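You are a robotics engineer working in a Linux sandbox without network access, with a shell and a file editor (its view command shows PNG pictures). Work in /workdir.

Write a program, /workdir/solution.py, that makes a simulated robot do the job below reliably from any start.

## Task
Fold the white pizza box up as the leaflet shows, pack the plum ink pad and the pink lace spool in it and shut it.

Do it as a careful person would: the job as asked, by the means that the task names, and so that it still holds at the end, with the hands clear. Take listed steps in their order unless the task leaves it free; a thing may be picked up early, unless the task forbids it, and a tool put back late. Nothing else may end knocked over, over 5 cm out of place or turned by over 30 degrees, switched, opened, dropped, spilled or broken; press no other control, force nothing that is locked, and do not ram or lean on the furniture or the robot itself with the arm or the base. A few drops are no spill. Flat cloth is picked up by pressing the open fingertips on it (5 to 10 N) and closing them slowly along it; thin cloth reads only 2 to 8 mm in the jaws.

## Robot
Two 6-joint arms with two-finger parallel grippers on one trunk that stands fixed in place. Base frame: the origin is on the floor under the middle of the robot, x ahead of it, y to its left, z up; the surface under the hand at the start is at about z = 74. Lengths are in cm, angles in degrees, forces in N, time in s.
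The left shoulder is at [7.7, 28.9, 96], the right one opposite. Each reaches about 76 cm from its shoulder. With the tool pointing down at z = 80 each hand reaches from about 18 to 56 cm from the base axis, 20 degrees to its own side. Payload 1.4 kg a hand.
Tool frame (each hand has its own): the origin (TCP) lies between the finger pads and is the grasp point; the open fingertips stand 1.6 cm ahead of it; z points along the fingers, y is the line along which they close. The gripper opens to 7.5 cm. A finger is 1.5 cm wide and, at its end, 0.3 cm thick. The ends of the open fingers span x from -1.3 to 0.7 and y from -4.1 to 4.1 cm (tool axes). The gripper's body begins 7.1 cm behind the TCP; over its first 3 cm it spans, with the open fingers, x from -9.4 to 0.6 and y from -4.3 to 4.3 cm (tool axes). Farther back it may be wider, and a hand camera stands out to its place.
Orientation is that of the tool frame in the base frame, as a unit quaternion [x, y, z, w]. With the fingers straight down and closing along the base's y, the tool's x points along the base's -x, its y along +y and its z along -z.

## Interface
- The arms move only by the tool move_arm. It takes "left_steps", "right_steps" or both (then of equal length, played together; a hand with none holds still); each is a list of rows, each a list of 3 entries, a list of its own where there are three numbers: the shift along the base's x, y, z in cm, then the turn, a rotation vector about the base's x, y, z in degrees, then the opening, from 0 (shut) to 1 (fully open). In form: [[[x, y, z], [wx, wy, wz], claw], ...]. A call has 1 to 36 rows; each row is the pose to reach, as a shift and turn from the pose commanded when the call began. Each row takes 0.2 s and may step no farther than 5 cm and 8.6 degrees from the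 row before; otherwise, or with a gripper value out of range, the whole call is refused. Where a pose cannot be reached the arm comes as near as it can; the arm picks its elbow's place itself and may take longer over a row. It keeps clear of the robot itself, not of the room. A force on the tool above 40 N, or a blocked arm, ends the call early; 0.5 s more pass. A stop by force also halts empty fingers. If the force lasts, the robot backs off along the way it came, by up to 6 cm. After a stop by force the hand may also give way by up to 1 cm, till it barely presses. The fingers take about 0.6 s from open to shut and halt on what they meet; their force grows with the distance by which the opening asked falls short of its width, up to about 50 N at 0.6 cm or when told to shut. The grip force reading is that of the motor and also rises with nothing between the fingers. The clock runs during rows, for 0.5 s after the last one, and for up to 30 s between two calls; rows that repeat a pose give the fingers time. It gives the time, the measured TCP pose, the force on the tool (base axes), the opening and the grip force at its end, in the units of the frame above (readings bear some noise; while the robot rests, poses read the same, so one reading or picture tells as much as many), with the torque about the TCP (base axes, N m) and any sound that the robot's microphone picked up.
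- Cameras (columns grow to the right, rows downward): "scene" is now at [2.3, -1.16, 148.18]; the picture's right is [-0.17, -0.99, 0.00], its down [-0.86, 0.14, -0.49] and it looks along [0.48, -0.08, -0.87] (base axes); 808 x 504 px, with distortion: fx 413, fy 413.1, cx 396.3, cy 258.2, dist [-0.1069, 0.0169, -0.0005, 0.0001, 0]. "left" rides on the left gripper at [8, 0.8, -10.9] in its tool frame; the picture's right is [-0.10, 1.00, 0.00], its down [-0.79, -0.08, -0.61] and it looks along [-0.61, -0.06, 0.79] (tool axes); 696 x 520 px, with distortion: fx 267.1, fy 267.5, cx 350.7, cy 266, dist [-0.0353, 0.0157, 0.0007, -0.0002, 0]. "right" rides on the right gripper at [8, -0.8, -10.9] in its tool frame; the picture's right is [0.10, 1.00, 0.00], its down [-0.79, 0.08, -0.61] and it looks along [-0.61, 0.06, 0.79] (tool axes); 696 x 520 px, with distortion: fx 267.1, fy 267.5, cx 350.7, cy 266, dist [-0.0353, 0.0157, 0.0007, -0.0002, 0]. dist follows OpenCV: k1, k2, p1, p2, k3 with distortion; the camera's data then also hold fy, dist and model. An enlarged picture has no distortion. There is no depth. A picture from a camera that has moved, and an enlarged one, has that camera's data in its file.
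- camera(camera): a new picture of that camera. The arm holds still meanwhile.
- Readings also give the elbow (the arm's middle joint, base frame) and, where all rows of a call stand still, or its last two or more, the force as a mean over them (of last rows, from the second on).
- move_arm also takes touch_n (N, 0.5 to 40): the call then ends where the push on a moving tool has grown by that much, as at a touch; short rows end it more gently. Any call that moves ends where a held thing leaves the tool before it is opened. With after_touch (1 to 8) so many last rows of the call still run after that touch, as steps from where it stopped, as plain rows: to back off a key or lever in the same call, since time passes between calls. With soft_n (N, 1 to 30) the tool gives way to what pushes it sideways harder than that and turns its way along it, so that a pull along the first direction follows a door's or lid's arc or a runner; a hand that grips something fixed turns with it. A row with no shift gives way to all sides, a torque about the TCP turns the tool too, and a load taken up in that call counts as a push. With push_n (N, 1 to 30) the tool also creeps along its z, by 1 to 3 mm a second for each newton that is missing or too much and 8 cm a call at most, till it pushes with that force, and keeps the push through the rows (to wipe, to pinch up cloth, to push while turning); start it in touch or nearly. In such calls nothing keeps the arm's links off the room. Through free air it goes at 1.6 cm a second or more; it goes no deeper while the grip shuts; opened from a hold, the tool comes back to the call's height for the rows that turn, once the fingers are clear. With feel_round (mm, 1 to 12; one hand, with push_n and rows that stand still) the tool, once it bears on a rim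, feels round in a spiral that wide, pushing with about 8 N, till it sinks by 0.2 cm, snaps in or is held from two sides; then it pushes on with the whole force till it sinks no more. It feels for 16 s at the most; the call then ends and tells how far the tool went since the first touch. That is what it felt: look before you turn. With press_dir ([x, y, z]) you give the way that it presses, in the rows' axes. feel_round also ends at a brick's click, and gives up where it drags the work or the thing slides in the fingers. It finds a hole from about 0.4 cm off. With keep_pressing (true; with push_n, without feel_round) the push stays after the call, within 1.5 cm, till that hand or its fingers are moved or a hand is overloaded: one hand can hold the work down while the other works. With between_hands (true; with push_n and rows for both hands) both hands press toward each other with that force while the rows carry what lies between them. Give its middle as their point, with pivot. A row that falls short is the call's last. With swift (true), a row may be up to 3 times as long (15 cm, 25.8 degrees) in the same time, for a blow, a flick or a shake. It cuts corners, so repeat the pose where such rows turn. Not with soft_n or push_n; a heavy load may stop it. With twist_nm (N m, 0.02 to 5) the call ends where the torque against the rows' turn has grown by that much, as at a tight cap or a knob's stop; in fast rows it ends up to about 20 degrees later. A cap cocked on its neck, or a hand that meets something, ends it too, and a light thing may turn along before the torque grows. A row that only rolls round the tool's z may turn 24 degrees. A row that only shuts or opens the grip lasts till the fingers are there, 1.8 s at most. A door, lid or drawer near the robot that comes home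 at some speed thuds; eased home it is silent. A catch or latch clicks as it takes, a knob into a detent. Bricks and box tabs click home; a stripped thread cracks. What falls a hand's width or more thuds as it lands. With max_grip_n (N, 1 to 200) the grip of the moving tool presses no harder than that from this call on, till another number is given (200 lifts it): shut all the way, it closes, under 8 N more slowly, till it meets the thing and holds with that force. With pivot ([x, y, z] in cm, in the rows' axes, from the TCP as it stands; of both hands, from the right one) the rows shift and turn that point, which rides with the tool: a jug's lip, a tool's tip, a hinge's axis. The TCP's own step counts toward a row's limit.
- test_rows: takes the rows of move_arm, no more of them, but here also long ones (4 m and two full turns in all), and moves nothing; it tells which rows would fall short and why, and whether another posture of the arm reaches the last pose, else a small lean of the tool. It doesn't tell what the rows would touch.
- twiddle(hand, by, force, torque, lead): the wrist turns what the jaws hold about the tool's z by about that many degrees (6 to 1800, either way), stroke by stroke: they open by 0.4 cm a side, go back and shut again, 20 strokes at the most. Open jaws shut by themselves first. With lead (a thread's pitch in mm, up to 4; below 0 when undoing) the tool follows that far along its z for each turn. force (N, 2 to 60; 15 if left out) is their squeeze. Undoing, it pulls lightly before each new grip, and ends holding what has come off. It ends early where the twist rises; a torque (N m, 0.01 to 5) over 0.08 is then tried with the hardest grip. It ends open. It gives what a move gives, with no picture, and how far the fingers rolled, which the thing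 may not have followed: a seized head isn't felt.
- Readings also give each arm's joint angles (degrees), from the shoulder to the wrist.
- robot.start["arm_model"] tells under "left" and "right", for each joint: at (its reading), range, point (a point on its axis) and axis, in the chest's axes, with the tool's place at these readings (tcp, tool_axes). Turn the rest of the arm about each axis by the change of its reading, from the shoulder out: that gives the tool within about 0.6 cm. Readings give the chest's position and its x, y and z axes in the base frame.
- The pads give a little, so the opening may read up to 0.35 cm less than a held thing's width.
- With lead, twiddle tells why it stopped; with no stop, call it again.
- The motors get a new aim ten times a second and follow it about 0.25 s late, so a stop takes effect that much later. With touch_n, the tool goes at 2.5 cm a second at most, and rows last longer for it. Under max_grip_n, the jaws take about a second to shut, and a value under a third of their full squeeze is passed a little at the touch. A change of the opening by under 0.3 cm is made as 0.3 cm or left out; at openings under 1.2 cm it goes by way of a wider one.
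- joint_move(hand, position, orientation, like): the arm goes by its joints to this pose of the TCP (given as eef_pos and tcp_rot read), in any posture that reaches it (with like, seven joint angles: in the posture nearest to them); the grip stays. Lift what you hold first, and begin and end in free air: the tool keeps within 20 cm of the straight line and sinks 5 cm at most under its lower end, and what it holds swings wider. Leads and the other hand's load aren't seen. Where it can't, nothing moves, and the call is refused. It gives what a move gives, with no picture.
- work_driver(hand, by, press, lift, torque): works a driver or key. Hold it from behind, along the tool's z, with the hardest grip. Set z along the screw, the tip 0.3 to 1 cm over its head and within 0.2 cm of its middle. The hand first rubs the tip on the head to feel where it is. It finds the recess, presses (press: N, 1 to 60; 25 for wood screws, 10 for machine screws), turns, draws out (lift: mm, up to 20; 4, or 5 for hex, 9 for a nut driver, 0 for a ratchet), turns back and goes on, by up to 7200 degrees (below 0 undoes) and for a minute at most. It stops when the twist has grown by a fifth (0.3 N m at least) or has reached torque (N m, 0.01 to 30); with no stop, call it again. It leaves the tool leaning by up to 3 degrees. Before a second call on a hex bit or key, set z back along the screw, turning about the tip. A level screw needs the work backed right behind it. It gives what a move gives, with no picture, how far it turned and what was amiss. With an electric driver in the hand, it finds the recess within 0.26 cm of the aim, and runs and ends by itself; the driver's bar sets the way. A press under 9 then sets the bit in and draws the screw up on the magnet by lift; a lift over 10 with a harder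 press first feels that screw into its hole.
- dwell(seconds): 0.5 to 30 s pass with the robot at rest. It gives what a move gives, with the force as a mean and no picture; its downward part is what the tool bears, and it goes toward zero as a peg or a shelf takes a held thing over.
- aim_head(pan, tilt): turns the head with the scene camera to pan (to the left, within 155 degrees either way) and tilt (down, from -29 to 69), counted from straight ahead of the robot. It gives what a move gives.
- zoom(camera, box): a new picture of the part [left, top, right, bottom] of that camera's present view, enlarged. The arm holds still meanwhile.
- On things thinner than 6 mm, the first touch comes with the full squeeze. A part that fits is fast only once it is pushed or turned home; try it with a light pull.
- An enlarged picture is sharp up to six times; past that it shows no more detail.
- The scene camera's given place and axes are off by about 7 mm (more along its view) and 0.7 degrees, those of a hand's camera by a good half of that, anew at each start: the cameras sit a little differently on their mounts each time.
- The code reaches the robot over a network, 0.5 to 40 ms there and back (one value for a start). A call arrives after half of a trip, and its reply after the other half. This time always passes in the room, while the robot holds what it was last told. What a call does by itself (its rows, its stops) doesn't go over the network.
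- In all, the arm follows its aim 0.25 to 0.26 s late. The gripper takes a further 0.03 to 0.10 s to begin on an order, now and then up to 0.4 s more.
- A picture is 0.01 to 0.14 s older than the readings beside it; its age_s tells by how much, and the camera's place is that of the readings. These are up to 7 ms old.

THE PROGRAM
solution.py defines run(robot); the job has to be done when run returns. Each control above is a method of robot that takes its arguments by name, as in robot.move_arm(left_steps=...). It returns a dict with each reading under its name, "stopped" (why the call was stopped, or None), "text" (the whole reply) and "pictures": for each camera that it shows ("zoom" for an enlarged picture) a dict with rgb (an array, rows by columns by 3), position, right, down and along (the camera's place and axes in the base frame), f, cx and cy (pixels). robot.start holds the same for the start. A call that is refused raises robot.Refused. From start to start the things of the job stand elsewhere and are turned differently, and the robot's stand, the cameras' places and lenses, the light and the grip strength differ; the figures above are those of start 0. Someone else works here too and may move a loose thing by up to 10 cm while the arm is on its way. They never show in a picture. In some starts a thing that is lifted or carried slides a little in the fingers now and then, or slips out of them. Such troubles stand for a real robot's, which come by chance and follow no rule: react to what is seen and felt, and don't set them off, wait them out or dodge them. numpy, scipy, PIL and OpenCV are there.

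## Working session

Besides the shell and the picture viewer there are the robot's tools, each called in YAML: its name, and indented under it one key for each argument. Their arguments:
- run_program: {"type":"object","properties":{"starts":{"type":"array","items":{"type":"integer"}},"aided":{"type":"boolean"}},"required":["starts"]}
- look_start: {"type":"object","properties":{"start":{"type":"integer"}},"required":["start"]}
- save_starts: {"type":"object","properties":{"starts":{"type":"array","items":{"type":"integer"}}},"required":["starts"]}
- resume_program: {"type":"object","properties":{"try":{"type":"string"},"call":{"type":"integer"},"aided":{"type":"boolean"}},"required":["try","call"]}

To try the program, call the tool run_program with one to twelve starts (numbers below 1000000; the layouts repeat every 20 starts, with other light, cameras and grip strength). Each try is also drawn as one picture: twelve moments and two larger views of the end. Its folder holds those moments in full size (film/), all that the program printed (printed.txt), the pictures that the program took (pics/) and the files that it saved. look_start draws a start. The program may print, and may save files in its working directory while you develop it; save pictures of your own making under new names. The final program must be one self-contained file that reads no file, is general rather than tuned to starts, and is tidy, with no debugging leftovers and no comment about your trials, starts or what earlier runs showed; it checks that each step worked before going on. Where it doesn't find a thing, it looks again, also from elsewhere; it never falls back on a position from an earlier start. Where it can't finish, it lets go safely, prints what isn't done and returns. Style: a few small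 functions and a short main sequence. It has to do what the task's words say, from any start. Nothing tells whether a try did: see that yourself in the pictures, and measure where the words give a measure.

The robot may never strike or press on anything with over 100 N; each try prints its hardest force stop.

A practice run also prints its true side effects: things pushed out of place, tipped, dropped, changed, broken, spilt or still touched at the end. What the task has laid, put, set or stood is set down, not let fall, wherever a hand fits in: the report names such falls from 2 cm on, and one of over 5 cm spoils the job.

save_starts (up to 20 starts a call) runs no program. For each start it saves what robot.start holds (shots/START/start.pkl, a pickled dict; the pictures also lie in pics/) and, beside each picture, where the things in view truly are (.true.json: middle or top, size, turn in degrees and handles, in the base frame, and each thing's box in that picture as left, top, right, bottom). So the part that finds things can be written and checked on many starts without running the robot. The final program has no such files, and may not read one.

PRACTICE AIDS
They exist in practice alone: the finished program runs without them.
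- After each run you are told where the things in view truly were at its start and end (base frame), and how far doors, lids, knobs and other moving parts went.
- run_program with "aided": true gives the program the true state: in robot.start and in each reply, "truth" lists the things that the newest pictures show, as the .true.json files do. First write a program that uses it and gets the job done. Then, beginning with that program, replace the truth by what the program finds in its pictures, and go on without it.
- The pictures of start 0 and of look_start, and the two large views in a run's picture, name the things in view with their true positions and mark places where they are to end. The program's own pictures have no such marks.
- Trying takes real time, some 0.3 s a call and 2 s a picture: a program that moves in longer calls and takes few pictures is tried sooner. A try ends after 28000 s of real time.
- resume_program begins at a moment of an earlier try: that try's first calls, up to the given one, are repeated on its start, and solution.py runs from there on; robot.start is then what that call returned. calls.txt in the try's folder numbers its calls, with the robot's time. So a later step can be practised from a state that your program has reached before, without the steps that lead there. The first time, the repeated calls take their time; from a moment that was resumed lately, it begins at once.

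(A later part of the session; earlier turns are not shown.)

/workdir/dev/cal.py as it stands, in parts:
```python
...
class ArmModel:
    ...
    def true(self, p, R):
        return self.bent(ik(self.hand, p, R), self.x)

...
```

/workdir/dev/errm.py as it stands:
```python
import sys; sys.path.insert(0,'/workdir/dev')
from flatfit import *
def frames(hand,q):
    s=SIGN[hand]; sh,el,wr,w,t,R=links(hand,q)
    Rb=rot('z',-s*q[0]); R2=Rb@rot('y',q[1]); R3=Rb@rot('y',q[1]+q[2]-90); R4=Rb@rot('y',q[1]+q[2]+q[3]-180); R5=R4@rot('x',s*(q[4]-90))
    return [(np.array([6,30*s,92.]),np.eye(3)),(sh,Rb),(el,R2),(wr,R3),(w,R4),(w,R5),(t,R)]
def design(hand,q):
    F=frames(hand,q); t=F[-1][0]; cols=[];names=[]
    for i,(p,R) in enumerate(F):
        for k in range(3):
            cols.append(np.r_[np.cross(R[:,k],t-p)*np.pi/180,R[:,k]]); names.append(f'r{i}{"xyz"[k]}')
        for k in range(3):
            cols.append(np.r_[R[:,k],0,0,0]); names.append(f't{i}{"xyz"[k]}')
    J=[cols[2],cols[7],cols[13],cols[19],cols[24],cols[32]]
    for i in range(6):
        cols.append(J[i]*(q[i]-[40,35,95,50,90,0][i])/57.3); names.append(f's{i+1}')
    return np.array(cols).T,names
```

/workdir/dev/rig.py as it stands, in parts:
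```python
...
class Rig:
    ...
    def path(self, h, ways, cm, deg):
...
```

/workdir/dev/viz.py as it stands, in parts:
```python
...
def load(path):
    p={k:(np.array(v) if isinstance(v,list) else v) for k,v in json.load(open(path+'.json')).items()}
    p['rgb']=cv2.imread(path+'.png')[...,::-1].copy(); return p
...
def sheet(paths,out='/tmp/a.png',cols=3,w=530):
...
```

```bash
cd /workdir && for f in e25 e26 e27 e28 e29 e38 e43; do echo "#### $f"; cat dev/$f.py; done; cat dev/mk.py; cat dev/viz.py dev/last.py
```

```text
#### e25
def run(robot):
    g = rig17(robot); g.expect = {}
    drag(g, (41, 6), N=7)
    for s, name, h, spot, tilt, jobs in ((-1, "near", "right", (7, 0), 12, "f"), (1, "far", "left", (-6.5, 0), 10, "fp"), (-1, "near", "right", (2.5, 1), 6, "p")):
        o = OTHER[h]; at = ((s * 8.65, .3 * SIGN[h]), (s, 0), 4.8, 90 * SIGN[h])
        hold(g, o, *spot, N=19, push=(6 * s, 0), tilt=tilt, lean=38); g.show("held", [o]); g.mark("held" + name + jobs)
        if "f" in jobs:
            for N in (13, 15):
                g.track(); flick(g, h, *at, N)
                if g.angle(name) > 6: break
            else: return
            g.expect[name] = 20
        if "p" in jobs:
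            g.track(); push_wall(g, h, *at, g.angle(name), 140, 8); g.expect[name] = 84
        go(g, h, [g.way((s * 12, 4 * SIGN[h], 11), attitude(90 * SIGN[h], 35))]); park(g, h); unhold(g, o); g.track()
    park(g, o)
    g.snap(half=130); g.mark("sides")
    for h, t, tag in (("left", 1, "F"), ("right", -1, "B")):
        hold(g, OTHER[h], 0, -11 * t, N=10); g.track()
        for s, name in ((1, "f"), (-1, "n")):
            push_ear(g, h, s, t, g.angle(name + tag + "e") - 5, 142, side=g.angle("far" if s > 0 else "near"))
        park(g, h); unhold(g, OTHER[h]); park(g, OTHER[h]); g.mark("ears" + tag); g.track()
    g.snap(half=130)
    if min(g.angle("fFe"), g.angle("nFe")) < 60 and g.angle("fFe") != 15: return
    g.expect.update({f"{a} {b} ear": 82 for a in ("far", "near") for b in ("front", "back")})
    hold(g, "right", 0, -5, N=16, push=(0, 4), lean=25); g.track(); g.mark("heldfront")
    flick(g, "left", (-1, 7.9), (0, 1), 10.05, 180, 9, top=30, step=2.5, lean=25); g.mark("front15")
    g.track(); roll_front(g, g.angle("front") + .5 * g.angle("top") + .45 * g.angle("inner"))
    park(g, "left"); g.snap(half=130); g.mark("rolled")
#### e26
def run(robot):
    g = rig17(robot); g.expect = {"far": 84, "near": 84}
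    for h, t, tag in (("left", 1, "F"), ("right", -1, "B")):
        hold(g, OTHER[h], 0, -11 * t, N=8, lean=30)
        for s, name in ((1, "far"), (-1, "near")):
            g.track(); twist_ear(g, h, s, side=g.angle(name))
            g.expect[f"{name} {'front' if t > 0 else 'back'} ear"] = 84
        park(g, h); unhold(g, OTHER[h]); park(g, OTHER[h]); g.mark("ears" + tag); g.track()
    g.snap(half=130)
    if min(g.angle("fFe"), g.angle("nFe")) < 60 and g.angle("fFe") != 15: return
    hold(g, "right", 0, -4.5, N=16, push=(0, 4), lean=25); g.track(); g.mark("heldfront")
    flick(g, "left", (0, 7.9), (0, 1), 10.05, 180, 9, top=30, step=2.5, lean=25); g.mark("front15")
    g.track(); roll_front(g, g.angle("front") + .5 * g.angle("top") + .45 * g.angle("inner"))
    park(g, "left"); g.snap(half=130); g.mark("rolled")
#### e27
def run(robot):
    g = rig17(robot); g.expect = {"far": 84, "near": 84, **{f"{a} {b} ear": 82 for a in ("far", "near") for b in ("front", "back")}}
    g.front = (-1, 17); g.track()
    hold(g, "right", 0, -4, N=16, push=(0, 4), lean=32); g.track()
    flick(g, "left", (0, 7.9), (0, 1), 10.05, 180, 9, top=30, step=2.5, lean=25)
    g.track(); lift_front(g); g.mark("lifted")
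    if g.angle("front") < 25 and g.angle("front") != 15: return
    g.track(); roll_front(g)
    park(g, "left"); g.snap(half=130); g.mark("rolled")
#### e28
def on_inner(top, inner, r, N=0, T=0):
    (c1, n1), (c, n) = cs(top), cs(top + inner)
    return np.array([7.9 - .68 * n1 - r * n + .14 * c, .14 + 4.82 + .68 * c1 + r * c + .14 * n]), N * np.array([-c, -n]) + T * np.array([-n, c])

def run(robot):
    g = rig17(robot); g.expect = {"far": 84, "near": 84, **{f"{a} {b} ear": 82 for a in ("far", "near") for b in ("front", "back")}}
    g.front = (-1, 17); g.track(); h = "left"
    W = lambda v, w, opening, tilt, f=(0, 0): front_way(g, v, w, opening, tilt, -1, f)
    def P(top, inner, r, N, T, opening=7, tilt=24):
        (v, w), f = on_inner(top, inner, r, N, T)
        return W(v + .2, w, opening, tilt, f)
    go(g, h, [W(18, 12, 5, 20), W(18, 6.2, 5, 20)])
    go(g, h, [W(13, 6.2, 5, 20), W(10.5, 6.4, 5, 20, (-2, 0)), W(8.5, 6.6, 6, 22, (-4, 0))], cm=1.2); g.show("at", [h], -1)
    for top, N in ((40, 9), (55, 14), (70, 17), (85, 19), (92, 21)):
        go(g, h, [P(top, 10, 1.3, N, .15 * N)] * 2, cm=.6); g.show(f"top={top}", [h], -1)
    g.call("dwell", seconds=5); g.show("dwelt", [h], -1); g.mark("pressed")
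    for inner, r, N in ((15, 2.0, 16), (25, 2.8, 12), (35, 3.4, 10)):
        go(g, h, [P(90, inner, r, N, .8 * N, 6, 22)] * 2, cm=.6); g.show(f"inner={inner}", [h], -1)
    g.mark("slid")
    for inner in (45, 60, 72, 82):
        (v, w), f = on_inner(88, inner, 3.5, 8, 4); tilt = np.interp(inner, (35, 60, 82), (20, 10, 0))
        go(g, h, [W(v, w, (8.1 - v) / cs(tilt)[0], tilt, (0, f[1]))] * 3, cm=.6); g.show(f"inner={inner}", [h], -1)
    g.mark("nearly")
    go(g, h, [front_way(g, 7.56, 1.3, 0, 0, 0, (0, -3))] * 6, max_grip_n=25); g.show("pinched", [h], -1); g.mark("pinched")
    go(g, h, [front_way(g, 7.56, 1.0, 0, 0, 0, (0, -12))] * 3); g.show("pulled", [h], -1)
    go(g, h, [front_way(g, 7.56, w, 3, 0, 0) for w in (1.3, 1.3, 1.3, 1.3)]); g.show("released", [])
#### e29
def run(robot):
    g = rig17(robot); g.expect = {"far": 84, "near": 84, **{f"{a} {b} ear": 82 for a in ("far", "near") for b in ("front", "back")}}
    g.front = (-1, 17); h = "left"
    for opening in (1.7, 1.3, 0.9, 0.55):
        go(g, h, [front_way(g, 7.56, 1.3, opening, 0, 0, (0, -3))] * 4, max_grip_n=200); g.show(f"o={opening} grip={g.last['left_grip_force']}", [h], -1)
    print(g.last["text"][:1500])
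    g.mark("pinched")
    go(g, h, [front_way(g, 7.56, 1.3, 4.5, 0, 0)] * 5); g.show("released", [])
    go(g, h, [front_way(g, 7.56, 12, 4.5, 0, 0)]); g.show("released", [])
    park(g, "left"); unhold(g, "right") if hasattr(g, "held") else go(g, "right", [g.way((0, -4, 10), attitude(-90, 32))]); park(g, "right"); g.snap(half=130); g.show("end", []); g.mark("rolled")
#### e38
def run(robot):
    g = rig17(robot); g.expect = {"far": 89, "near": 89, "front": 90, "top": 80, "inner": 100, **{f"{a} {b} ear": 85 for a in ("far", "near") for b in ("front", "back")}}
    g.track(); h = "right"
    go(g, "left", g.swing("left", on_front(g, 4, 9)) + [on_front(g, 4)] + [on_front(g)] * 5, max_grip_n=200); carry(g, 40, 6, 0); g.mark("fixed")
    stand_lid(g, True); g.mark("back")
    carry(g, 41, 8, -10); look(g)
    if g.angle("back") < 30: return
    twist_wing3(g, -1, 14, 153, 2.8, rise=62); g.expect.update({"near wing": 90, "lid": 20, "back": 42}); g.mark("wing1")
    carry(g, 39, 8, -28); look(g)
    twist_wing3(g, 1, 16, 153, 2.8, rise=58); g.expect["far wing"] = 90; g.mark("wing2")
    carry(g, 40, 6, 0); look(g)
    fold_flap(g); go(g, h, g.swing(h, g.way((0, -34, 20), attitude(200, 20)))); look(g); g.mark("flap")
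    stand_lid(g, False); look(g); g.mark("back2")
#### e43
def run(robot):
    g = rig17(robot); g.expect = {"far": 89, "near": 89, "front": 90, "top": 80, "inner": 100, "back": 41, "lid": 2, "far wing": 90, "near wing": 90, **{f"{a} {b} ear": 85 for a in ("far", "near") for b in ("front", "back")}}
    h = "right"
    carry(g, 40, 6, 0); look(g)
    fold_flap2(g, 105, 40); g.expect.update(back=42, lid=2, flap=60); go(g, h, g.swing(h, g.way((0, -34, 20), attitude(200, 20)))); look(g); g.mark("flap")
    go(g, "left", [on_front(g, 3)] * 3 + [on_front(g, 3, 9)]); look(g); g.mark("open")
    shut(g)
#!/usr/bin/env python3
"""mk.py exp.py [run tag]: build a test solution, optionally with the saved state of an earlier run; dry run prints tight clearances"""
import sys,pickle,base64,os
D='/workdir/dev/'
src=''.join(open(D+f).read()+'\n' for f in ['wd.py','kin.py','boxm.py','cal.py','rig.py','steps.py'])
state='STATE=None\n'
if len(sys.argv)>2:
    st=pickle.load(open(f'/workdir/runs/{sys.argv[2]}/states.pkl','rb'))[sys.argv[3]]
    state=f'import pickle,base64\nSTATE=pickle.loads(base64.b64decode({base64.b64encode(pickle.dumps(st))!r}))\n'; print('resume call',st['calls'])
src+=state+open(D+sys.argv[1]).read()
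open('/workdir/solution.py','w').write(src)
import signal; signal.alarm(110)
import io,contextlib,traceback; os.chdir('/tmp')
G={}; exec(compile(src,'/workdir/solution.py','exec'),G); exec(open(D+'chk.py').read(),G)
import numpy as np
class Fake:
    def __init__(s):
        s.start=pickle.load(open('/workdir/shots/17/start.pkl','rb')); s.start['pictures']['zoom']=s.start['pictures']['scene']; s.r=dict(s.start); s.rows=0; s.notes=[]
        s.aim=dict(G['STATE']['aim']) if G['STATE'] else {h:(np.array(s.r[h+'_eef_pos']),G['Rot'].from_quat(s.r[h+'_tcp_rot']).as_matrix()) for h in('left','right')}
        for h in s.aim: s.r[h+'_eef_pos']=s.start[h+'_eef_pos']=s.aim[h][0]; s.r[h+'_tcp_rot']=s.start[h+'_tcp_rot']=G['Rot'].from_matrix(s.aim[h][1]).as_quat()
    def move_arm(s,**k):
        fr=sys._getframe(); 
        while 'self' not in fr.f_locals or type(fr.f_locals['self']).__name__!='Rig': fr=fr.f_back
        g=fr.f_locals['self']
        where='<'.join(f'{f.name}:{f.lineno}' for f in traceback.extract_stack()[::-1] if f.filename.endswith('solution.py') and f.name not in('call','move','go'))
        n=max(len(k.get(h+'_steps',[])) for h in s.aim); s.rows+=n; start=dict(s.aim); worst={}
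        def note(key,v,lim,extra=''):
            if v<lim and v<worst.get(key,(99,))[0]: worst[key]=(round(float(v),1),extra)
        for i in range(n):
            for h in s.aim:
                if h+'_steps' in k:
                    d,w,c=k[h+'_steps'][i]; p,R=start[h][0]+d,G['turn'](w)@start[h][1]; s.aim[h]=(p,R)
                    s.r[h+'_eef_pos']=p; s.r[h+'_tcp_rot']=G['Rot'].from_matrix(R).as_quat(); s.r[h+'_width']=7.5*c
                    note(h[0]+'joint',G['margin'](h,p,R),8,np.round(G['ik'](h,p,R)).tolist()); note(h[0]+'body',G['body_gap'](h,p,R),2)
                    if i%3==0 or i==n-1:
                        C=G['hand_cloud'](c); tp,tR=g.truepath[h][i]; X=(tp+C[:,:3]@tR.T-g.box[0])@g.box[1]
                        note(h[0]+'table',X[C[:,3]>0,2].min()+.14,.8)
                        d,name,j=G['box_gap'](X[C[:,3]>0],getattr(g,'expect',{})); note(h[0]+'box',d,1.0,name+'/%d'%C[C[:,3]>0][j,3])
            note('arms',G['arm_gap'](s.aim['left'],s.aim['right']),1.5)
            if i%2==0 or i==n-1:
                T=[g.truepath[h][i] if h+'_steps' in k else g.meant.get(h) or g.model[h].true(*s.aim[h]) for h in('left','right')]
                note('TRUE',G['full_gap'](*T,*[s.r[h+'_width']/7.5 for h in('left','right')]),3)
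        if worst: s.notes.append(f'{where} {worst}')
        return dict(s.r)
    def __getattr__(s,n): return lambda **k: dict(s.r)
import collections
G["Rig"].truth=lambda s: collections.defaultdict(lambda:{"now":float(os.environ.get('ANG',20))})
G["Rig"].angle=lambda s,n: getattr(s,"expect",{}).get(n,float(os.environ.get("ANG",15)))
f=Fake()
try:
    with contextlib.redirect_stdout(io.StringIO()): G['run'](f)
    print('dry ok, rows',f.rows)
finally: print('\n'.join(f.notes[:25]))
import json,cv2,numpy as np,pickle,sys
sys.path.insert(0,'/workdir/dev')
from kin import *
np.set_printoptions(precision=2,suppress=True,linewidth=200)
def load(path):
    p={k:(np.array(v) if isinstance(v,list) else v) for k,v in json.load(open(path+'.json')).items()}
    p['rgb']=cv2.imread(path+'.png')[...,::-1].copy(); return p
def project(p, X):
    d = np.atleast_2d(X) - p['position']
    x, y = d @ p['right'] / (d @ p['along']), d @ p['down'] / (d @ p['along'])
    if 'dist' in p:
        r2 = x*x+y*y; k = 1+p['dist'][0]*r2+p['dist'][1]*r2*r2; x, y = x*k, y*k
    return np.c_[p['cx']+p['f']*x, p['cy']+p.get('fy',p['f'])*y]
def sheet(paths,out='/tmp/a.png',cols=3,w=530):
    ims=[cv2.imread(p) if isinstance(p,str) else p[...,::-1] for p in paths]
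    ims=[cv2.resize(i,(w,int(w*i.shape[0]/i.shape[1])),interpolation=cv2.INTER_AREA) for i in ims]
    h=max(i.shape[0] for i in ims); rows=(len(ims)+cols-1)//cols
    S=np.zeros((rows*h,cols*w,3),np.uint8)
    for k,i in enumerate(ims):
        S[k//cols*h:k//cols*h+i.shape[0],k%cols*w:(k%cols+1)*w]=i
        if isinstance(paths[k],str): cv2.putText(S,paths[k].split('/')[-1][:-4],(k%cols*w+3,k//cols*h+14),0,.45,(0,0,255),1)
    cv2.imwrite(out,S)
#!/usr/bin/env python3
"""last.py run n [cols w]: contact sheet of the run's last n pictures"""
import sys,glob; sys.path.insert(0,'/workdir/dev')
from viz import *
r=glob.glob(f'/workdir/runs/{sys.argv[1]}*')[0]
P=sorted(glob.glob(r+'/pics/*.png'))[-int(sys.argv[2]):]
sheet(P,cols=int(sys.argv[3]) if len(sys.argv)>3 else 3,w=int(sys.argv[4]) if len(sys.argv)>4 else 530)
```

View /workdir/start0/pics/000_scene.png

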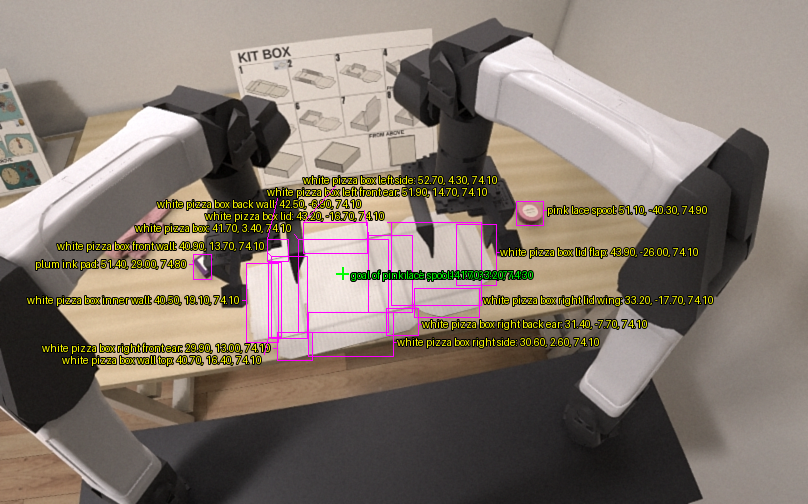

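```bash
cd /workdir && for r in 036 037 041 051 057; do echo $r; ls runs/$r*/ | tr '\n' ' '; ls runs/$r*/pics | tr '\n' ' '; echo; done; cat dev/chk.py; cat dev/g3.py; cat dev/e3.py
```

```text
036
calls.txt film film.png log.pkl pics printed.txt solution.py states.pkl 005_zoom.json 005_zoom.png 064_scene.json 064_scene.png 065_zoom.json 065_zoom.png 101_zoom.json 101_zoom.png 
037
calls.txt film film.png log.pkl pics printed.txt solution.py states.pkl 066_zoom.json 066_zoom.png 109_scene.json 109_scene.png 110_zoom.json 110_zoom.png 134_zoom.json 134_zoom.png 
041
calls.txt film film.png log.pkl pics printed.txt solution.py states.pkl 155_scene.json 155_scene.png 156_zoom.json 156_zoom.png 
051
calls.txt film film.png log.pkl pics printed.txt solution.py states.pkl 152_zoom.json 152_zoom.png 166_scene.json 166_scene.png 167_zoom.json 167_zoom.png 175_zoom.json 175_zoom.png 183_zoom.json 183_zoom.png 190_zoom.json 190_zoom.png 198_zoom.json 198_zoom.png 
057
calls.txt film film.png log.pkl pics printed.txt solution.py states.pkl 186_scene.json 186_scene.png 187_zoom.json 187_zoom.png 194_zoom.json 194_zoom.png 196_zoom.json 196_zoom.png 199_zoom.json 199_zoom.png 203_zoom.json 203_zoom.png 206_zoom.json 206_zoom.png 208_zoom.json 208_zoom.png 212_zoom.json 212_zoom.png 215_zoom.json 215_zoom.png 218_zoom.json 218_zoom.png 
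"""Offline clearances (dry run only)."""
COLL = np.load('/workdir/dev/coll.npy'); BODY = np.load('/workdir/dev/body.npz'); BS, BP = BODY['s'], BODY['plate']
def _frames(h, p, R):
    q = ik(h, p, R); L = links(h, q); Rb = rot('z', -SIGN[h] * q[0])
    return [(L[3], R), (L[3], Rb @ rot('y', q[1] + q[2] + q[3] - 180)), (L[2], Rb @ rot('y', q[1] + q[2] - 90))]
def _pts(S, F): return np.array([F[int(s[0])][0] + F[int(s[0])][1] @ s[1:4] for s in S])
def arm_gap(L, Rr):
    A, B = _pts(COLL, _frames('left', *L)), _pts(COLL, _frames('right', *Rr))
    return (np.linalg.norm(A[:, None] - B[None], axis=2) - COLL[:, 4][:, None] - COLL[:, 4][None]).min()
def body_gap(h, p, R):
    F = _frames(h, p, R); F[0] = (p, R); P = _pts(BS, F); dx, dz = P[:, 0] - BP[0], P[:, 2] - BP[1]
    return (np.hypot(np.maximum(dx, 0), np.maximum(dz, 0)) + np.minimum(np.maximum(dx, dz), 0) - BS[:, 4]).min()
def hand_cloud(claw):
    """points of the hand other than the last 2 cm of the fingers, tool frame; with labels"""
    out = []
    for s in (1, -1):
        for z in (-.5, -1.5, -2.5, -3.5, -4.5):
            for x in np.linspace(.5, np.interp(z, (-5, -3.5, 1.5), (-9.4, -6.5, -1.1)), 5):
                for t in (0, np.interp(z, (-4.5, 1.5), (2.5, .25))): out.append((x, s * (claw * 3.75 + t), z, 0))
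    for x in np.linspace(-9.4, .6, 8):
        for y in np.linspace(-4.3, 4.3, 7):
            for z in (-5.3, -8): out.append((x, y, z, 1))
    for d in np.ndindex(3, 3, 3): out.append((8.4 + (d[0] - 1) * 1.7, (d[1] - 1) * 2.2, -11.5 + (d[2] - 1) * 1.7, 2))
    for z in (-10, -13, -16, -19):
        for a in range(0, 360, 45): out.append((-4.4 + 3.6 * np.cos(np.radians(a)), 3.6 * np.sin(np.radians(a)), z, 3))
    return np.array(out)
def box_gap(X, angles):
    """distance of box-frame points to the nearest panel"""
    best = (99, '', 0)
    for name, (R, t) in placed(angles).items():
        Y = (X - t) @ R; poly = np.array(PANELS[name][3]); a, b = poly, np.roll(poly, -1, 0); e = b - a
        d = Y[:, None, :2] - a; k = np.clip((d * e).sum(2) / (e * e).sum(1), 0, 1)
        side = np.linalg.norm(d - k[..., None] * e, axis=2).min(1)
        inside = (((a[:, 1] > Y[:, 1:2]) != (b[:, 1] > Y[:, 1:2])) & (Y[:, :1] < a[:, 0] + (Y[:, 1:2] - a[:, 1]) * e[:, 0] / (e[:, 1] + 1e-12))).sum(1) % 2 == 1
        dist = np.hypot(np.where(inside, 0, side), Y[:, 2]) - .14
        if dist.min() < best[0]: best = (dist.min(), name, dist.argmin())
    return best

def full_gap(L, Rr, cl, cr):
    P = []
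    for h, (p, R), c in (('left', L, cl), ('right', Rr, cr)):
        C = hand_cloud(c); C = C[(C[:, 3] < 3)][::2]
        F = [(p + R @ np.array([x, s * (c * 3.75 + 2.5), -4.5])) for x in (.5, -3, -6, -9.4) for s in (1, -1)]
        P.append((np.vstack([_pts(COLL, _frames(h, p, R)), p + C[:, :3] @ R.T, F]), np.r_[COLL[:, 4], np.zeros(len(C) + 8)]))
    return (np.linalg.norm(P[0][0][:, None] - P[1][0][None], axis=2) - P[0][1][:, None] - P[1][1][None]).min()
import sys; sys.path.insert(0,'/workdir/dev')
from errm import *
def rv(v): return Rot.from_rotvec(np.array(v),degrees=True).as_matrix()
def ax(k,a):
    a=np.radians(a);c,s=np.cos(a),np.sin(a);R=np.zeros((len(a),3,3));i,j=(k+1)%3,(k+2)%3
    R[:,k,k]=1;R[:,i,i]=c;R[:,j,j]=c;R[:,j,i]=s;R[:,i,j]=-s;return R
def model(h,Q,th):
    s=SIGN[h]; E=th[:42].reshape(7,6); sc=th[42:48]; g=th[48:52]; sn=th[52:64]
    L=[links(h,q) for q in Q] if False else None
    a2=np.radians(Q[:,1]);a3=np.radians(Q[:,1]+Q[:,2]-90);a4=np.radians(Q[:,1]+Q[:,2]+Q[:,3]-180)
    m4=-np.sin(a4)*.3; m3=np.cos(a3-.24)*.7+m4; m2=np.sin(a2)+m3
    q=Q+sc*(Q-[40,35,95,50,90,0])/57.3+np.sin(np.radians(Q))*sn[:6]+np.cos(np.radians(Q))*sn[6:]
    q=q+np.c_[0*m2,g[0]*m2,g[1]*m3,g[2]*m4/.3,g[3]*np.sin(np.radians(Q[:,4]-90)),0*m2]
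    steps=[([6,30*s,92.],2,-s*q[:,0]),([2,0,4.],1,q[:,1]),([0,0,26.4],1,q[:,2]-90),([24.5,0,6.],1,q[:,3]-90),([0,0,-7.4],0,s*(q[:,4]-90)),([0,0,0.],2,s*q[:,5])]
    R=np.tile(np.eye(3),(len(Q),1,1));p=np.zeros((len(Q),3))
    for e,(t,k,a) in zip(E,steps):
        p=p+R@(np.array(t)+e[3:]);R=R@rv(e[:3])@ax(k,a)
    R=R@DOWN; p=p+R@(WRIST_TO_TCP+E[6,3:]); return p,R@rv(E[6,:3])
def prior(kind):
    E=np.full((7,6),1e-3); E[0]=[.5,.5,3,2,2,2]
    for i,k in zip(range(1,6),(1,1,1,0,2)): E[i,k]=3
    E[6]=[.5,.5,.5,.3,.3,.3]
    if 'L' in kind: E=np.maximum(E,[.4,.4,.4,.15,.15,.15])
    if 'T' in kind: E[0,:2]=2
    return np.r_[E.ravel(),[.5 if 'S' in kind else 1e-3]*6,[.5 if 'G' in kind else 1e-3]*4,[.5 if 'N' in kind else 1e-3]*12]
def res(h,Q,P,Rm,th):
    p,R=model(h,Q,th); return np.c_[p-P,Rot.from_matrix(R@Rm.transpose(0,2,1)).as_rotvec(degrees=True)]
W=np.array([1/.1]*3+[1/.2]*3)
def solve(h,Q,P,Rm,pr):
    act=pr>.01
    def full(z): th=np.zeros(len(pr)); th[act]=z*pr[act]; return th
    return full(least_squares(lambda z:np.r_[(res(h,Q,P,Rm,full(z))*W).ravel(),z],np.zeros(act.sum()),max_nfev=8).x)
if __name__=='__main__':
 for run in('005_start17','005_start37'):
  for h in('left','right'):
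    X,good,D=pickle.load(open(f'/tmp/cal_{run}_{h}.pkl','rb'))
    Q=np.array([d[1] for d in D])[good];P=(np.array([d[2] for d in D])+X[:,:3])[good];Rm=(rv(X[:,3:])@np.array([d[3] for d in D]))[good]
    for kind in('','T','G','L','S','N','LG','LSG','LNG'):
        pr=prior(kind); cv=[]
        for f in range(2):
            m=np.arange(len(Q))%2==f
            cv.append(res(h,Q[~m],P[~m],Rm[~m],solve(h,Q[m],P[m],Rm[m],pr)))
        th=solve(h,Q,P,Rm,pr)
        print(run,h,kind.ljust(4),'cv',np.sqrt((np.vstack(cv)**2).mean(0)),'fit',res(h,Q,P,Rm,th).std(0))
        if kind=='G': E=th[:42].reshape(7,6); print('     base',E[0],'off',E[[1,2,3,4,5],[1,1,1,0,2]],'cam',E[6],'g',th[48:52])
def run(robot):
    g = rig17(robot)
    RL, RR = attitude(90, 30), attitude(-90, 30)
    g.move(left=[g.way((-2, 6, 8), RL), g.way((-2, 6, 1.5), RL)], right=[g.way((14.5, -5, 8), RR, 1, -1), g.way((14.5, -5, 1.5), RR, 1, -1)])
    g.show("above")
    for w in (0.8, 0.3, -0.2, -0.7, -1.2):
        g.move(left=[g.way((-2, 6, w), RL)]); g.show(f"hold {w}", ["left"])
    g.mark("held")
    RR = attitude(-90, 30, -5)
    for w in (0.8, 0.4, 0.1, -0.2):
        g.move(right=[g.way((14.5, -5, w), RR, 1, -1)]); g.show(f"down {w}", ["right"], -1)
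    g.snap("right")
    for u in (14.0, 13.5, 13.0, 12.5):
        g.move(right=[g.way((u, -5, -0.1), RR, 1, -1)]); g.show(f"in {u}", ["right"], -1)
    g.snap("right"); g.snap()
    for a in (5, 10, 15, 20, 30, 45, 60, 75, 90):
        c, s = np.cos(np.radians(a)), np.sin(np.radians(a))
        g.move(right=[g.way((8.65 + 3.9 * c, -5, min(3.5, 4.5 * s)), RR, 1, -1)]); g.show(f"arc {a}", ["right"], -1)
        if a in (20, 90): g.snap("right"); g.snap()
    g.move(right=[g.way((13, -5, 4), RR, 1, -1)]); g.show("back", HANDS, -1)
    g.call("dwell", seconds=5); g.show("later", [])
```

```bash
cd /workdir && python3 -c "
import sys; sys.path.insert(0,'dev')
from viz import *
import glob
P=[glob.glob('runs/%s*/pics/%s_zoom.png'%a)[0] for a in (('036','065'),('037','110'),('041','156'),('051','175'),('057','194'),('057','218'))]
sheet(P,cols=2,w=800)
print(json.load(open(P[0][:-4]+'.json')))
print(cv2.imread(P[0]).shape)
"
```

```text
{'position': [2.07, 0.58, 147.89], 'right': [0.0866, -0.9962, 0.0], 'down': [-0.8875, -0.0771, -0.4544], 'along': [0.4527, 0.0393, -0.8908], 'f': 1397.8, 'cx': 452.3, 'cy': 286.6, 'age_s': 0.042}
(507, 808, 3)
```

View /tmp/a.png

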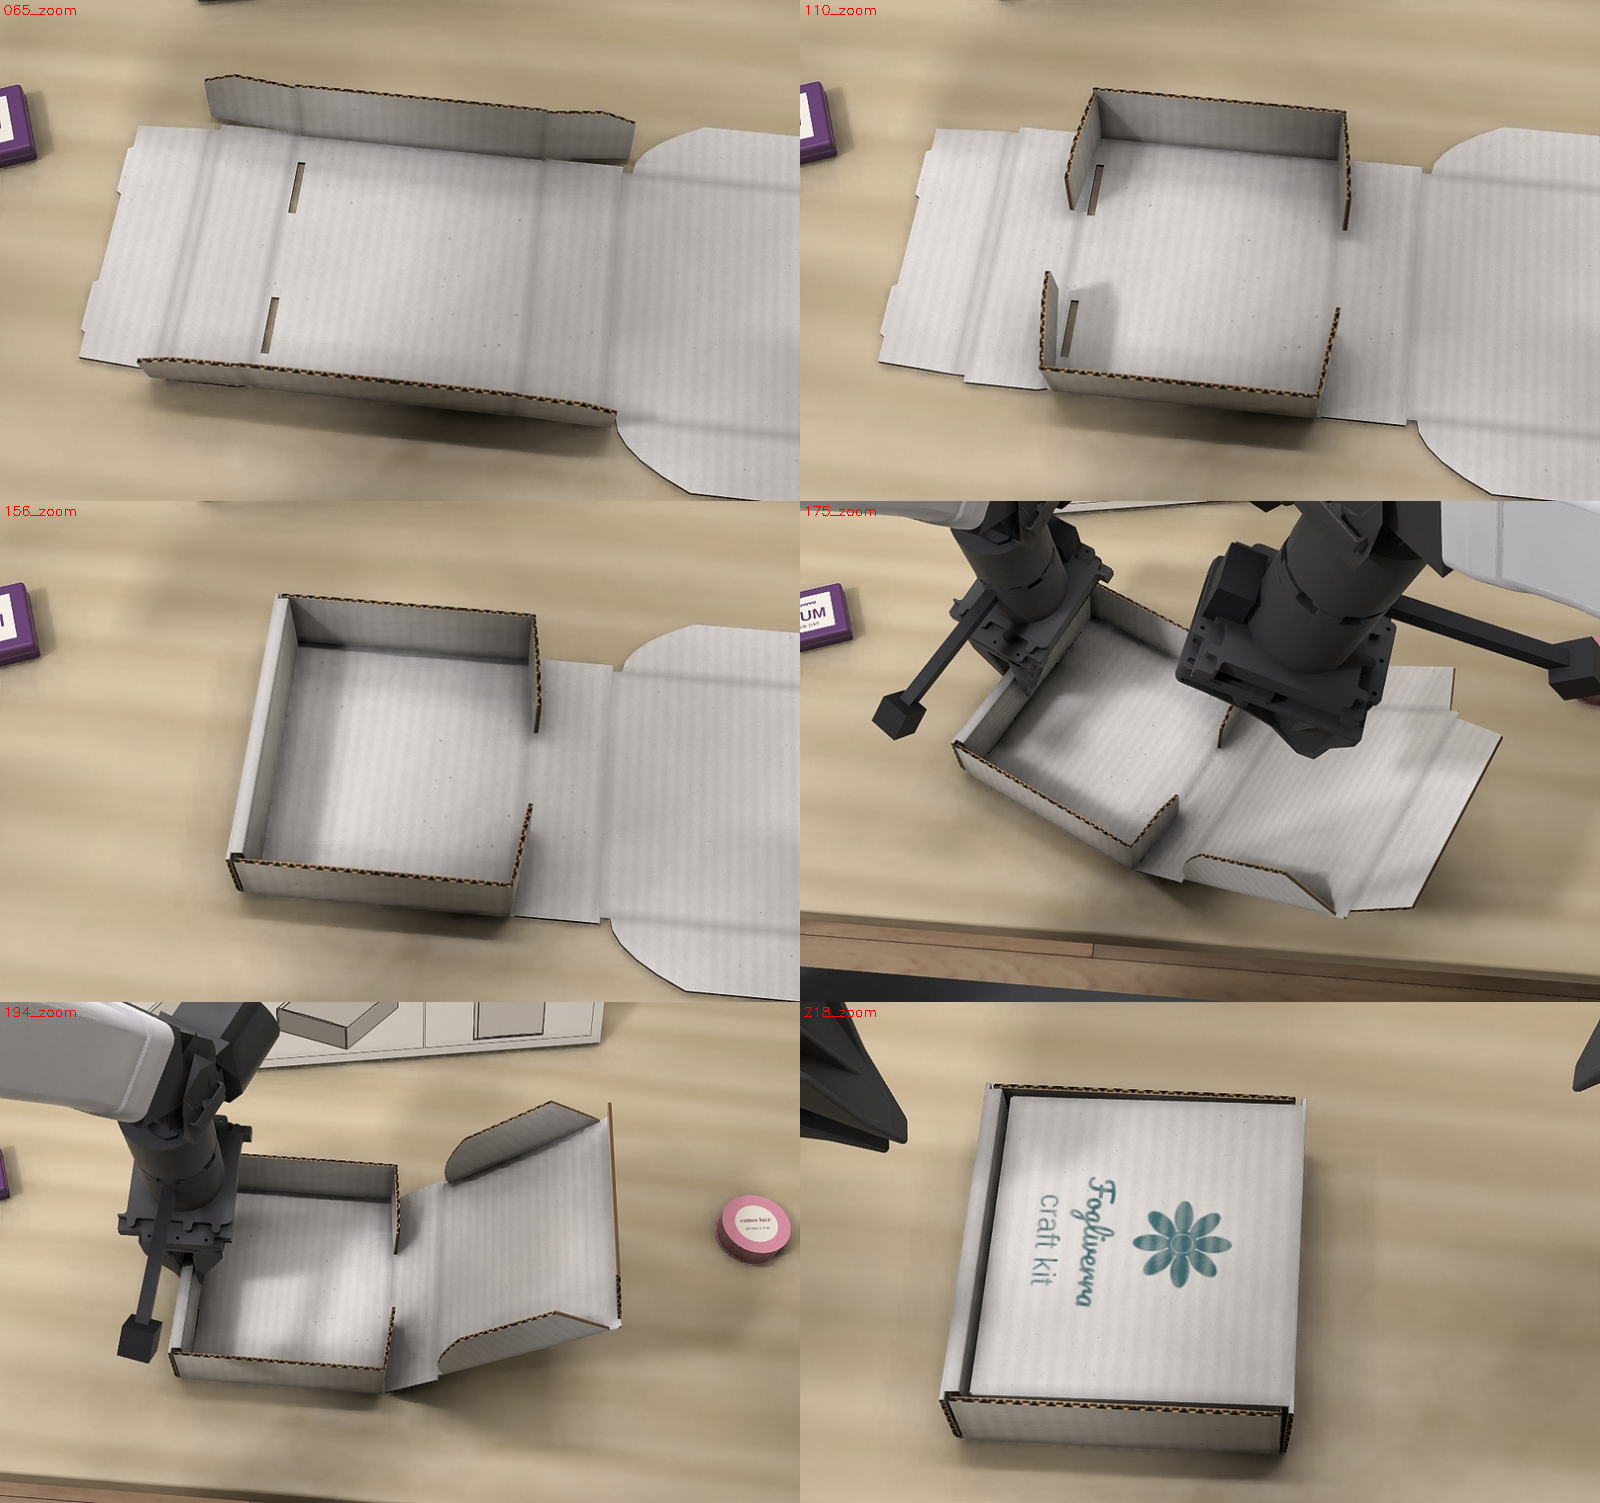

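```bash
cd /workdir && python3 -c "
import sys; sys.path.insert(0,'dev')
from viz import *
import glob
def wh(rgb):
    im=cv2.GaussianBlur(rgb.astype(np.float32),(0,0),0.8)
    w=im[...,2]/(im[...,0]+im[...,1]+2)*2
    return cv2.applyColorMap(np.clip((w-0.55)/0.6*255,0,255).astype(np.uint8),cv2.COLORMAP_TURBO)[...,::-1]
P=[load(glob.glob('runs/%s*/pics/%s_zoom.png'%a)[0][:-4])['rgb'] for a in (('037','110'),('051','175'),('057','194'))]
S=[pickle.load(open(f'shots/{i}/start.pkl','rb'))['pictures']['scene']['rgb'] for i in (8,1,6)]
sheet([wh(p) for p in P]+S+[wh(s) for s in S],cols=3,w=600)
"; cat shots/1/pics/*scene.true.json | python3 -c "
import json,sys
t=json.load(sys.stdin); t=t['things'] if isinstance(t,dict) else t
for x in t:
    if 'pizza box ' not in x['name']: print(x)"
```

```text
{'name': 'white pizza box', 'centre': [31.8, -0.9, 74.1], 'size': [17.3, 15.8, 0.3], 'yaw': -158.0, 'tilt': 0, 'foot_top_z': [74.0, 74.3], 'box': [354, 291, 460, 395]}
{'name': 'plum ink pad', 'centre': [32.3, 28.0, 74.8], 'size': [7.0, 5.0, 1.7], 'yaw': -97.0, 'tilt': 0, 'foot_top_z': [74.0, 75.7], 'box': [239, 317, 282, 348]}
{'name': 'pink lace spool', 'centre': [35.2, -39.3, 74.9], 'size': [5.4, 5.4, 1.8], 'yaw': -55.0, 'tilt': 0, 'foot_top_z': [74.0, 75.8], 'box': [576, 310, 605, 338]}
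```

View /tmp/a.png

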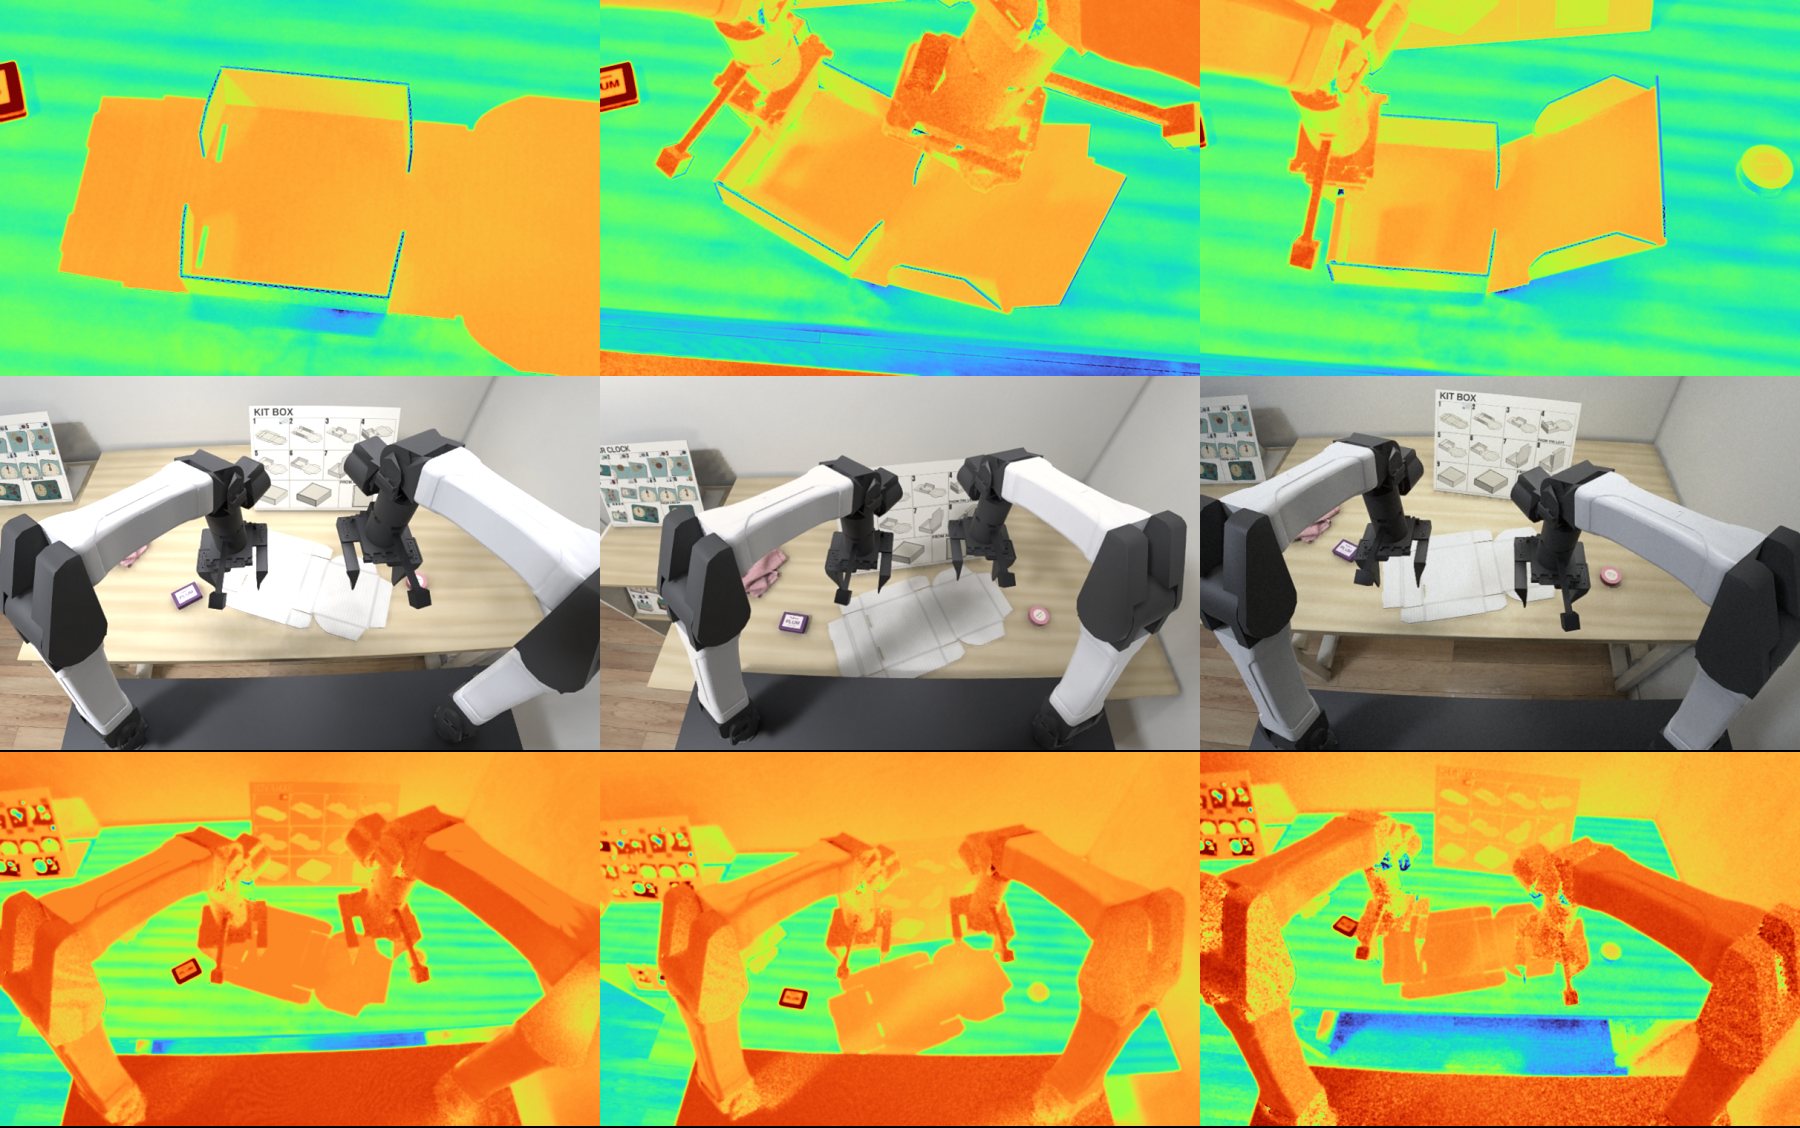

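```bash
cd /workdir && cat dev/e2.py; python3 - <<'E'
import json,glob,pickle,numpy as np
for i in range(20):
    T={}
    for f in glob.glob(f'shots/{i}/pics/*.true.json'):
        t=json.load(open(f)); t=t['things'] if isinstance(t,dict) else t
        T.update({x['name']:x for x in t})
    s=pickle.load(open(f'shots/{i}/start.pkl','rb'))
    g=lambda n:(T[n]['centre'][:2],T[n]['yaw']) if n in T else None
    print(i,g('plum ink pad'),g('pink lace spool'),[ (n,T[n]['centre'][:2],T[n]['size'][:2]) for n in T if 'pizza' not in n and 'pad' not in n and 'spool' not in n],np.round(s['left_eef_pos']),np.round(s['right_eef_pos']))
E
```

```text
import pickle
def run(robot):
    A = Arms(robot); log=[]
    b=robot.start['truth']['things'][0] if isinstance(robot.start['truth'],dict) else robot.start['truth'][0]
    c=np.array(b['centre']); rng=np.random.default_rng(1)
    park={h:[([32,45*SIGN[h],100],DOWN,1)] for h in HANDS}
    A.move(**park)
    robot.aim_head(pan=0,tilt=62)
    sc=robot.camera(camera='scene')['pictures']['scene']
    for h in HANDS:
        n=0
        for _ in range(6000):
            if n>=26: break
            R=rot('x',rng.uniform(-45,45))@rot('y',rng.uniform(-45,30))@rot('z',rng.uniform(-150,150))@DOWN
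            p=c+[rng.uniform(-8,12),rng.uniform(-20,15),rng.uniform(8,18)]
            q=ik(h,p,R)
            if margin(h,p,R)<5: continue
            cam=p+R@[8,0,-10.9]; al=R@[-.61,0,.79]; hit=cam+al*(74-cam[2])/al[2]
            if al[2]>-.75 or np.linalg.norm((hit-c-[0,-5,0])[:2]/[8,14])>1: continue
            ways=A.via_joints(h,q)
            pts=np.array([w[0]+w[1]@x for w in ways for x in ([0,4,1.6],[0,-4,1.6],[9.5,0,-11],[-9.5,6,-5],[-9.5,-6,-5],[-4.4,0,-20])])
            if pts[:,2].min()<78 or pts[:,0].min()<21 or pts[:,0].max()>c[0]+22: continue
            A.move(**{h:ways+[ways[-1]]*2},cm=4,deg=8)
            r=robot.camera(camera=h); log.append((h,A.last,r['pictures'][h])); n+=1
        A.move(**{h:A.via_joints(h,ik(h,*park[h][0][:2]))},cm=4,deg=8)
    pickle.dump((b,sc,log),open('log.pkl','wb'))
0 ([51.4, 29.0], -57.0) ([51.1, -40.3], -86.0) [] [31. 11. 98.] [ 30. -15. 102.]
1 ([32.3, 28.0], -97.0) ([35.2, -39.3], -55.0) [] [33.  7. 95.] [ 36. -17.  95.]
2 ([36.0, 17.7], -82.0) ([31.5, -50.4], -100.0) [] [27.  2. 95.] [ 30. -35. 100.]
3 ([32.8, 25.6], -114.0) ([30.4, -40.6], -97.0) [] [32. 11. 95.] [ 29. -17. 102.]Traceback (most recent call last):
  File "<stdin>", line 9, in <module>
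KeyError: 'size'
```

```bash
cd /workdir && python3 - <<'E'
import json,glob,pickle,numpy as np
for i in range(4,20):
    T={}
    for f in glob.glob(f'shots/{i}/pics/*.true.json'):
        t=json.load(open(f)); t=t['things'] if isinstance(t,dict) else t
        T.update({x['name']:x for x in t})
    s=pickle.load(open(f'shots/{i}/start.pkl','rb'))
    g=lambda n:(T[n]['centre'][:2],T[n]['yaw']) if n in T else None
    print(i,g('plum ink pad'),g('pink lace spool'),[ (n,T[n].get('centre')) for n in T if 'pizza' not in n and 'pad' not in n and 'spool' not in n],np.round(s['left_eef_pos']),np.round(s['right_eef_pos']))
print([k for k in s], s['left_tcp_rot'])
E
```

```text
4 ([50.5, 22.3], -97.0) ([53.0, -41.4], -101.0) [('pink t-shirt', [66.5, 45.7, 76.2])] [29. 43. 95.] [ 29. -57.  95.]
5 ([49.7, 37.6], -108.0) ([46.2, -35.1], -99.0) [] [30. 16. 99.] [ 31. -13. 101.]
6 ([57.1, 42.5], -116.0) ([50.6, -30.6], -113.0) [] [35. 18. 95.] [ 32. -10.  95.]
7 ([40.6, 36.3], -80.0) ([37.5, -29.3], -93.0) [] [34. 19. 95.] [ 26.  -8. 100.]
8 ([40.2, 26.7], -59.0) ([42.3, -35.1], -94.0) [] [32. 10. 95.] [ 29. -16. 101.]
9 ([40.8, 20.9], -128.0) ([47.3, -43.4], -82.0) [] [27.  3. 95.] [ 33. -21.  95.]
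10 ([35.9, 26.4], -66.0) ([32.1, -37.6], -82.0) [] [32.  9. 95.] [ 29. -16. 100.]
11 ([40.7, 40.9], -79.0) ([40.3, -29.6], -73.0) [] [33. 22. 97.] [27. -3. 95.]
12 ([53.0, 27.7], -77.0) ([51.9, -35.7], -102.0) [] [32. 10. 95.] [ 31. -12.  95.]
13 ([46.6, 20.8], -114.0) ([49.4, -49.7], -99.0) [] [27.  3. 98.] [ 32. -24. 100.]
14 ([31.9, 35.3], -51.0) ([35.6, -35.7], -87.0) [] [ 25.  10. 101.] [26. -7. 99.]
15 ([32.6, 37.9], -57.0) ([37.7, -35.1], -106.0) [] [30. 15. 97.] [ 31. -13. 100.]
16 ([36.3, 30.7], -66.0) ([35.5, -39.2], -123.0) [('kit box leaflet', [59.3, -10.2, 87.3]), ('pink t-shirt', [51.5, 50.7, 76.2])] [ 26.  46. 101.] [ 30. -15. 102.]
17 ([47.3, 34.3], -69.0) ([47.8, -30.7], -83.0) [] [36. 17. 95.] [ 32. -11.  95.]
18 ([40.7, 32.2], -90.0) ([37.0, -38.0], -86.0) [] [38. 18. 95.] [ 34. -51.  95.]
19 ([44.8, 18.7], -110.0) ([45.4, -48.9], -109.0) [] [27.  2. 95.] [ 34. -35.  99.]
['stopped', 'text', 't', 'left_eef_pos', 'left_tcp_rot', 'left_wrist_force', 'left_moment', 'left_width', 'left_grip_force', 'left_joint angles', 'left_elbow', 'right_eef_pos', 'right_tcp_rot', 'right_wrist_force', 'right_moment', 'right_width', 'right_grip_force', 'right_joint angles', 'right_elbow', 'chest position', 'chest axes', 'head pan, tilt', 'pictures', 'arm_model'] [0.003, 1.0, -0.001, 0.003]
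```

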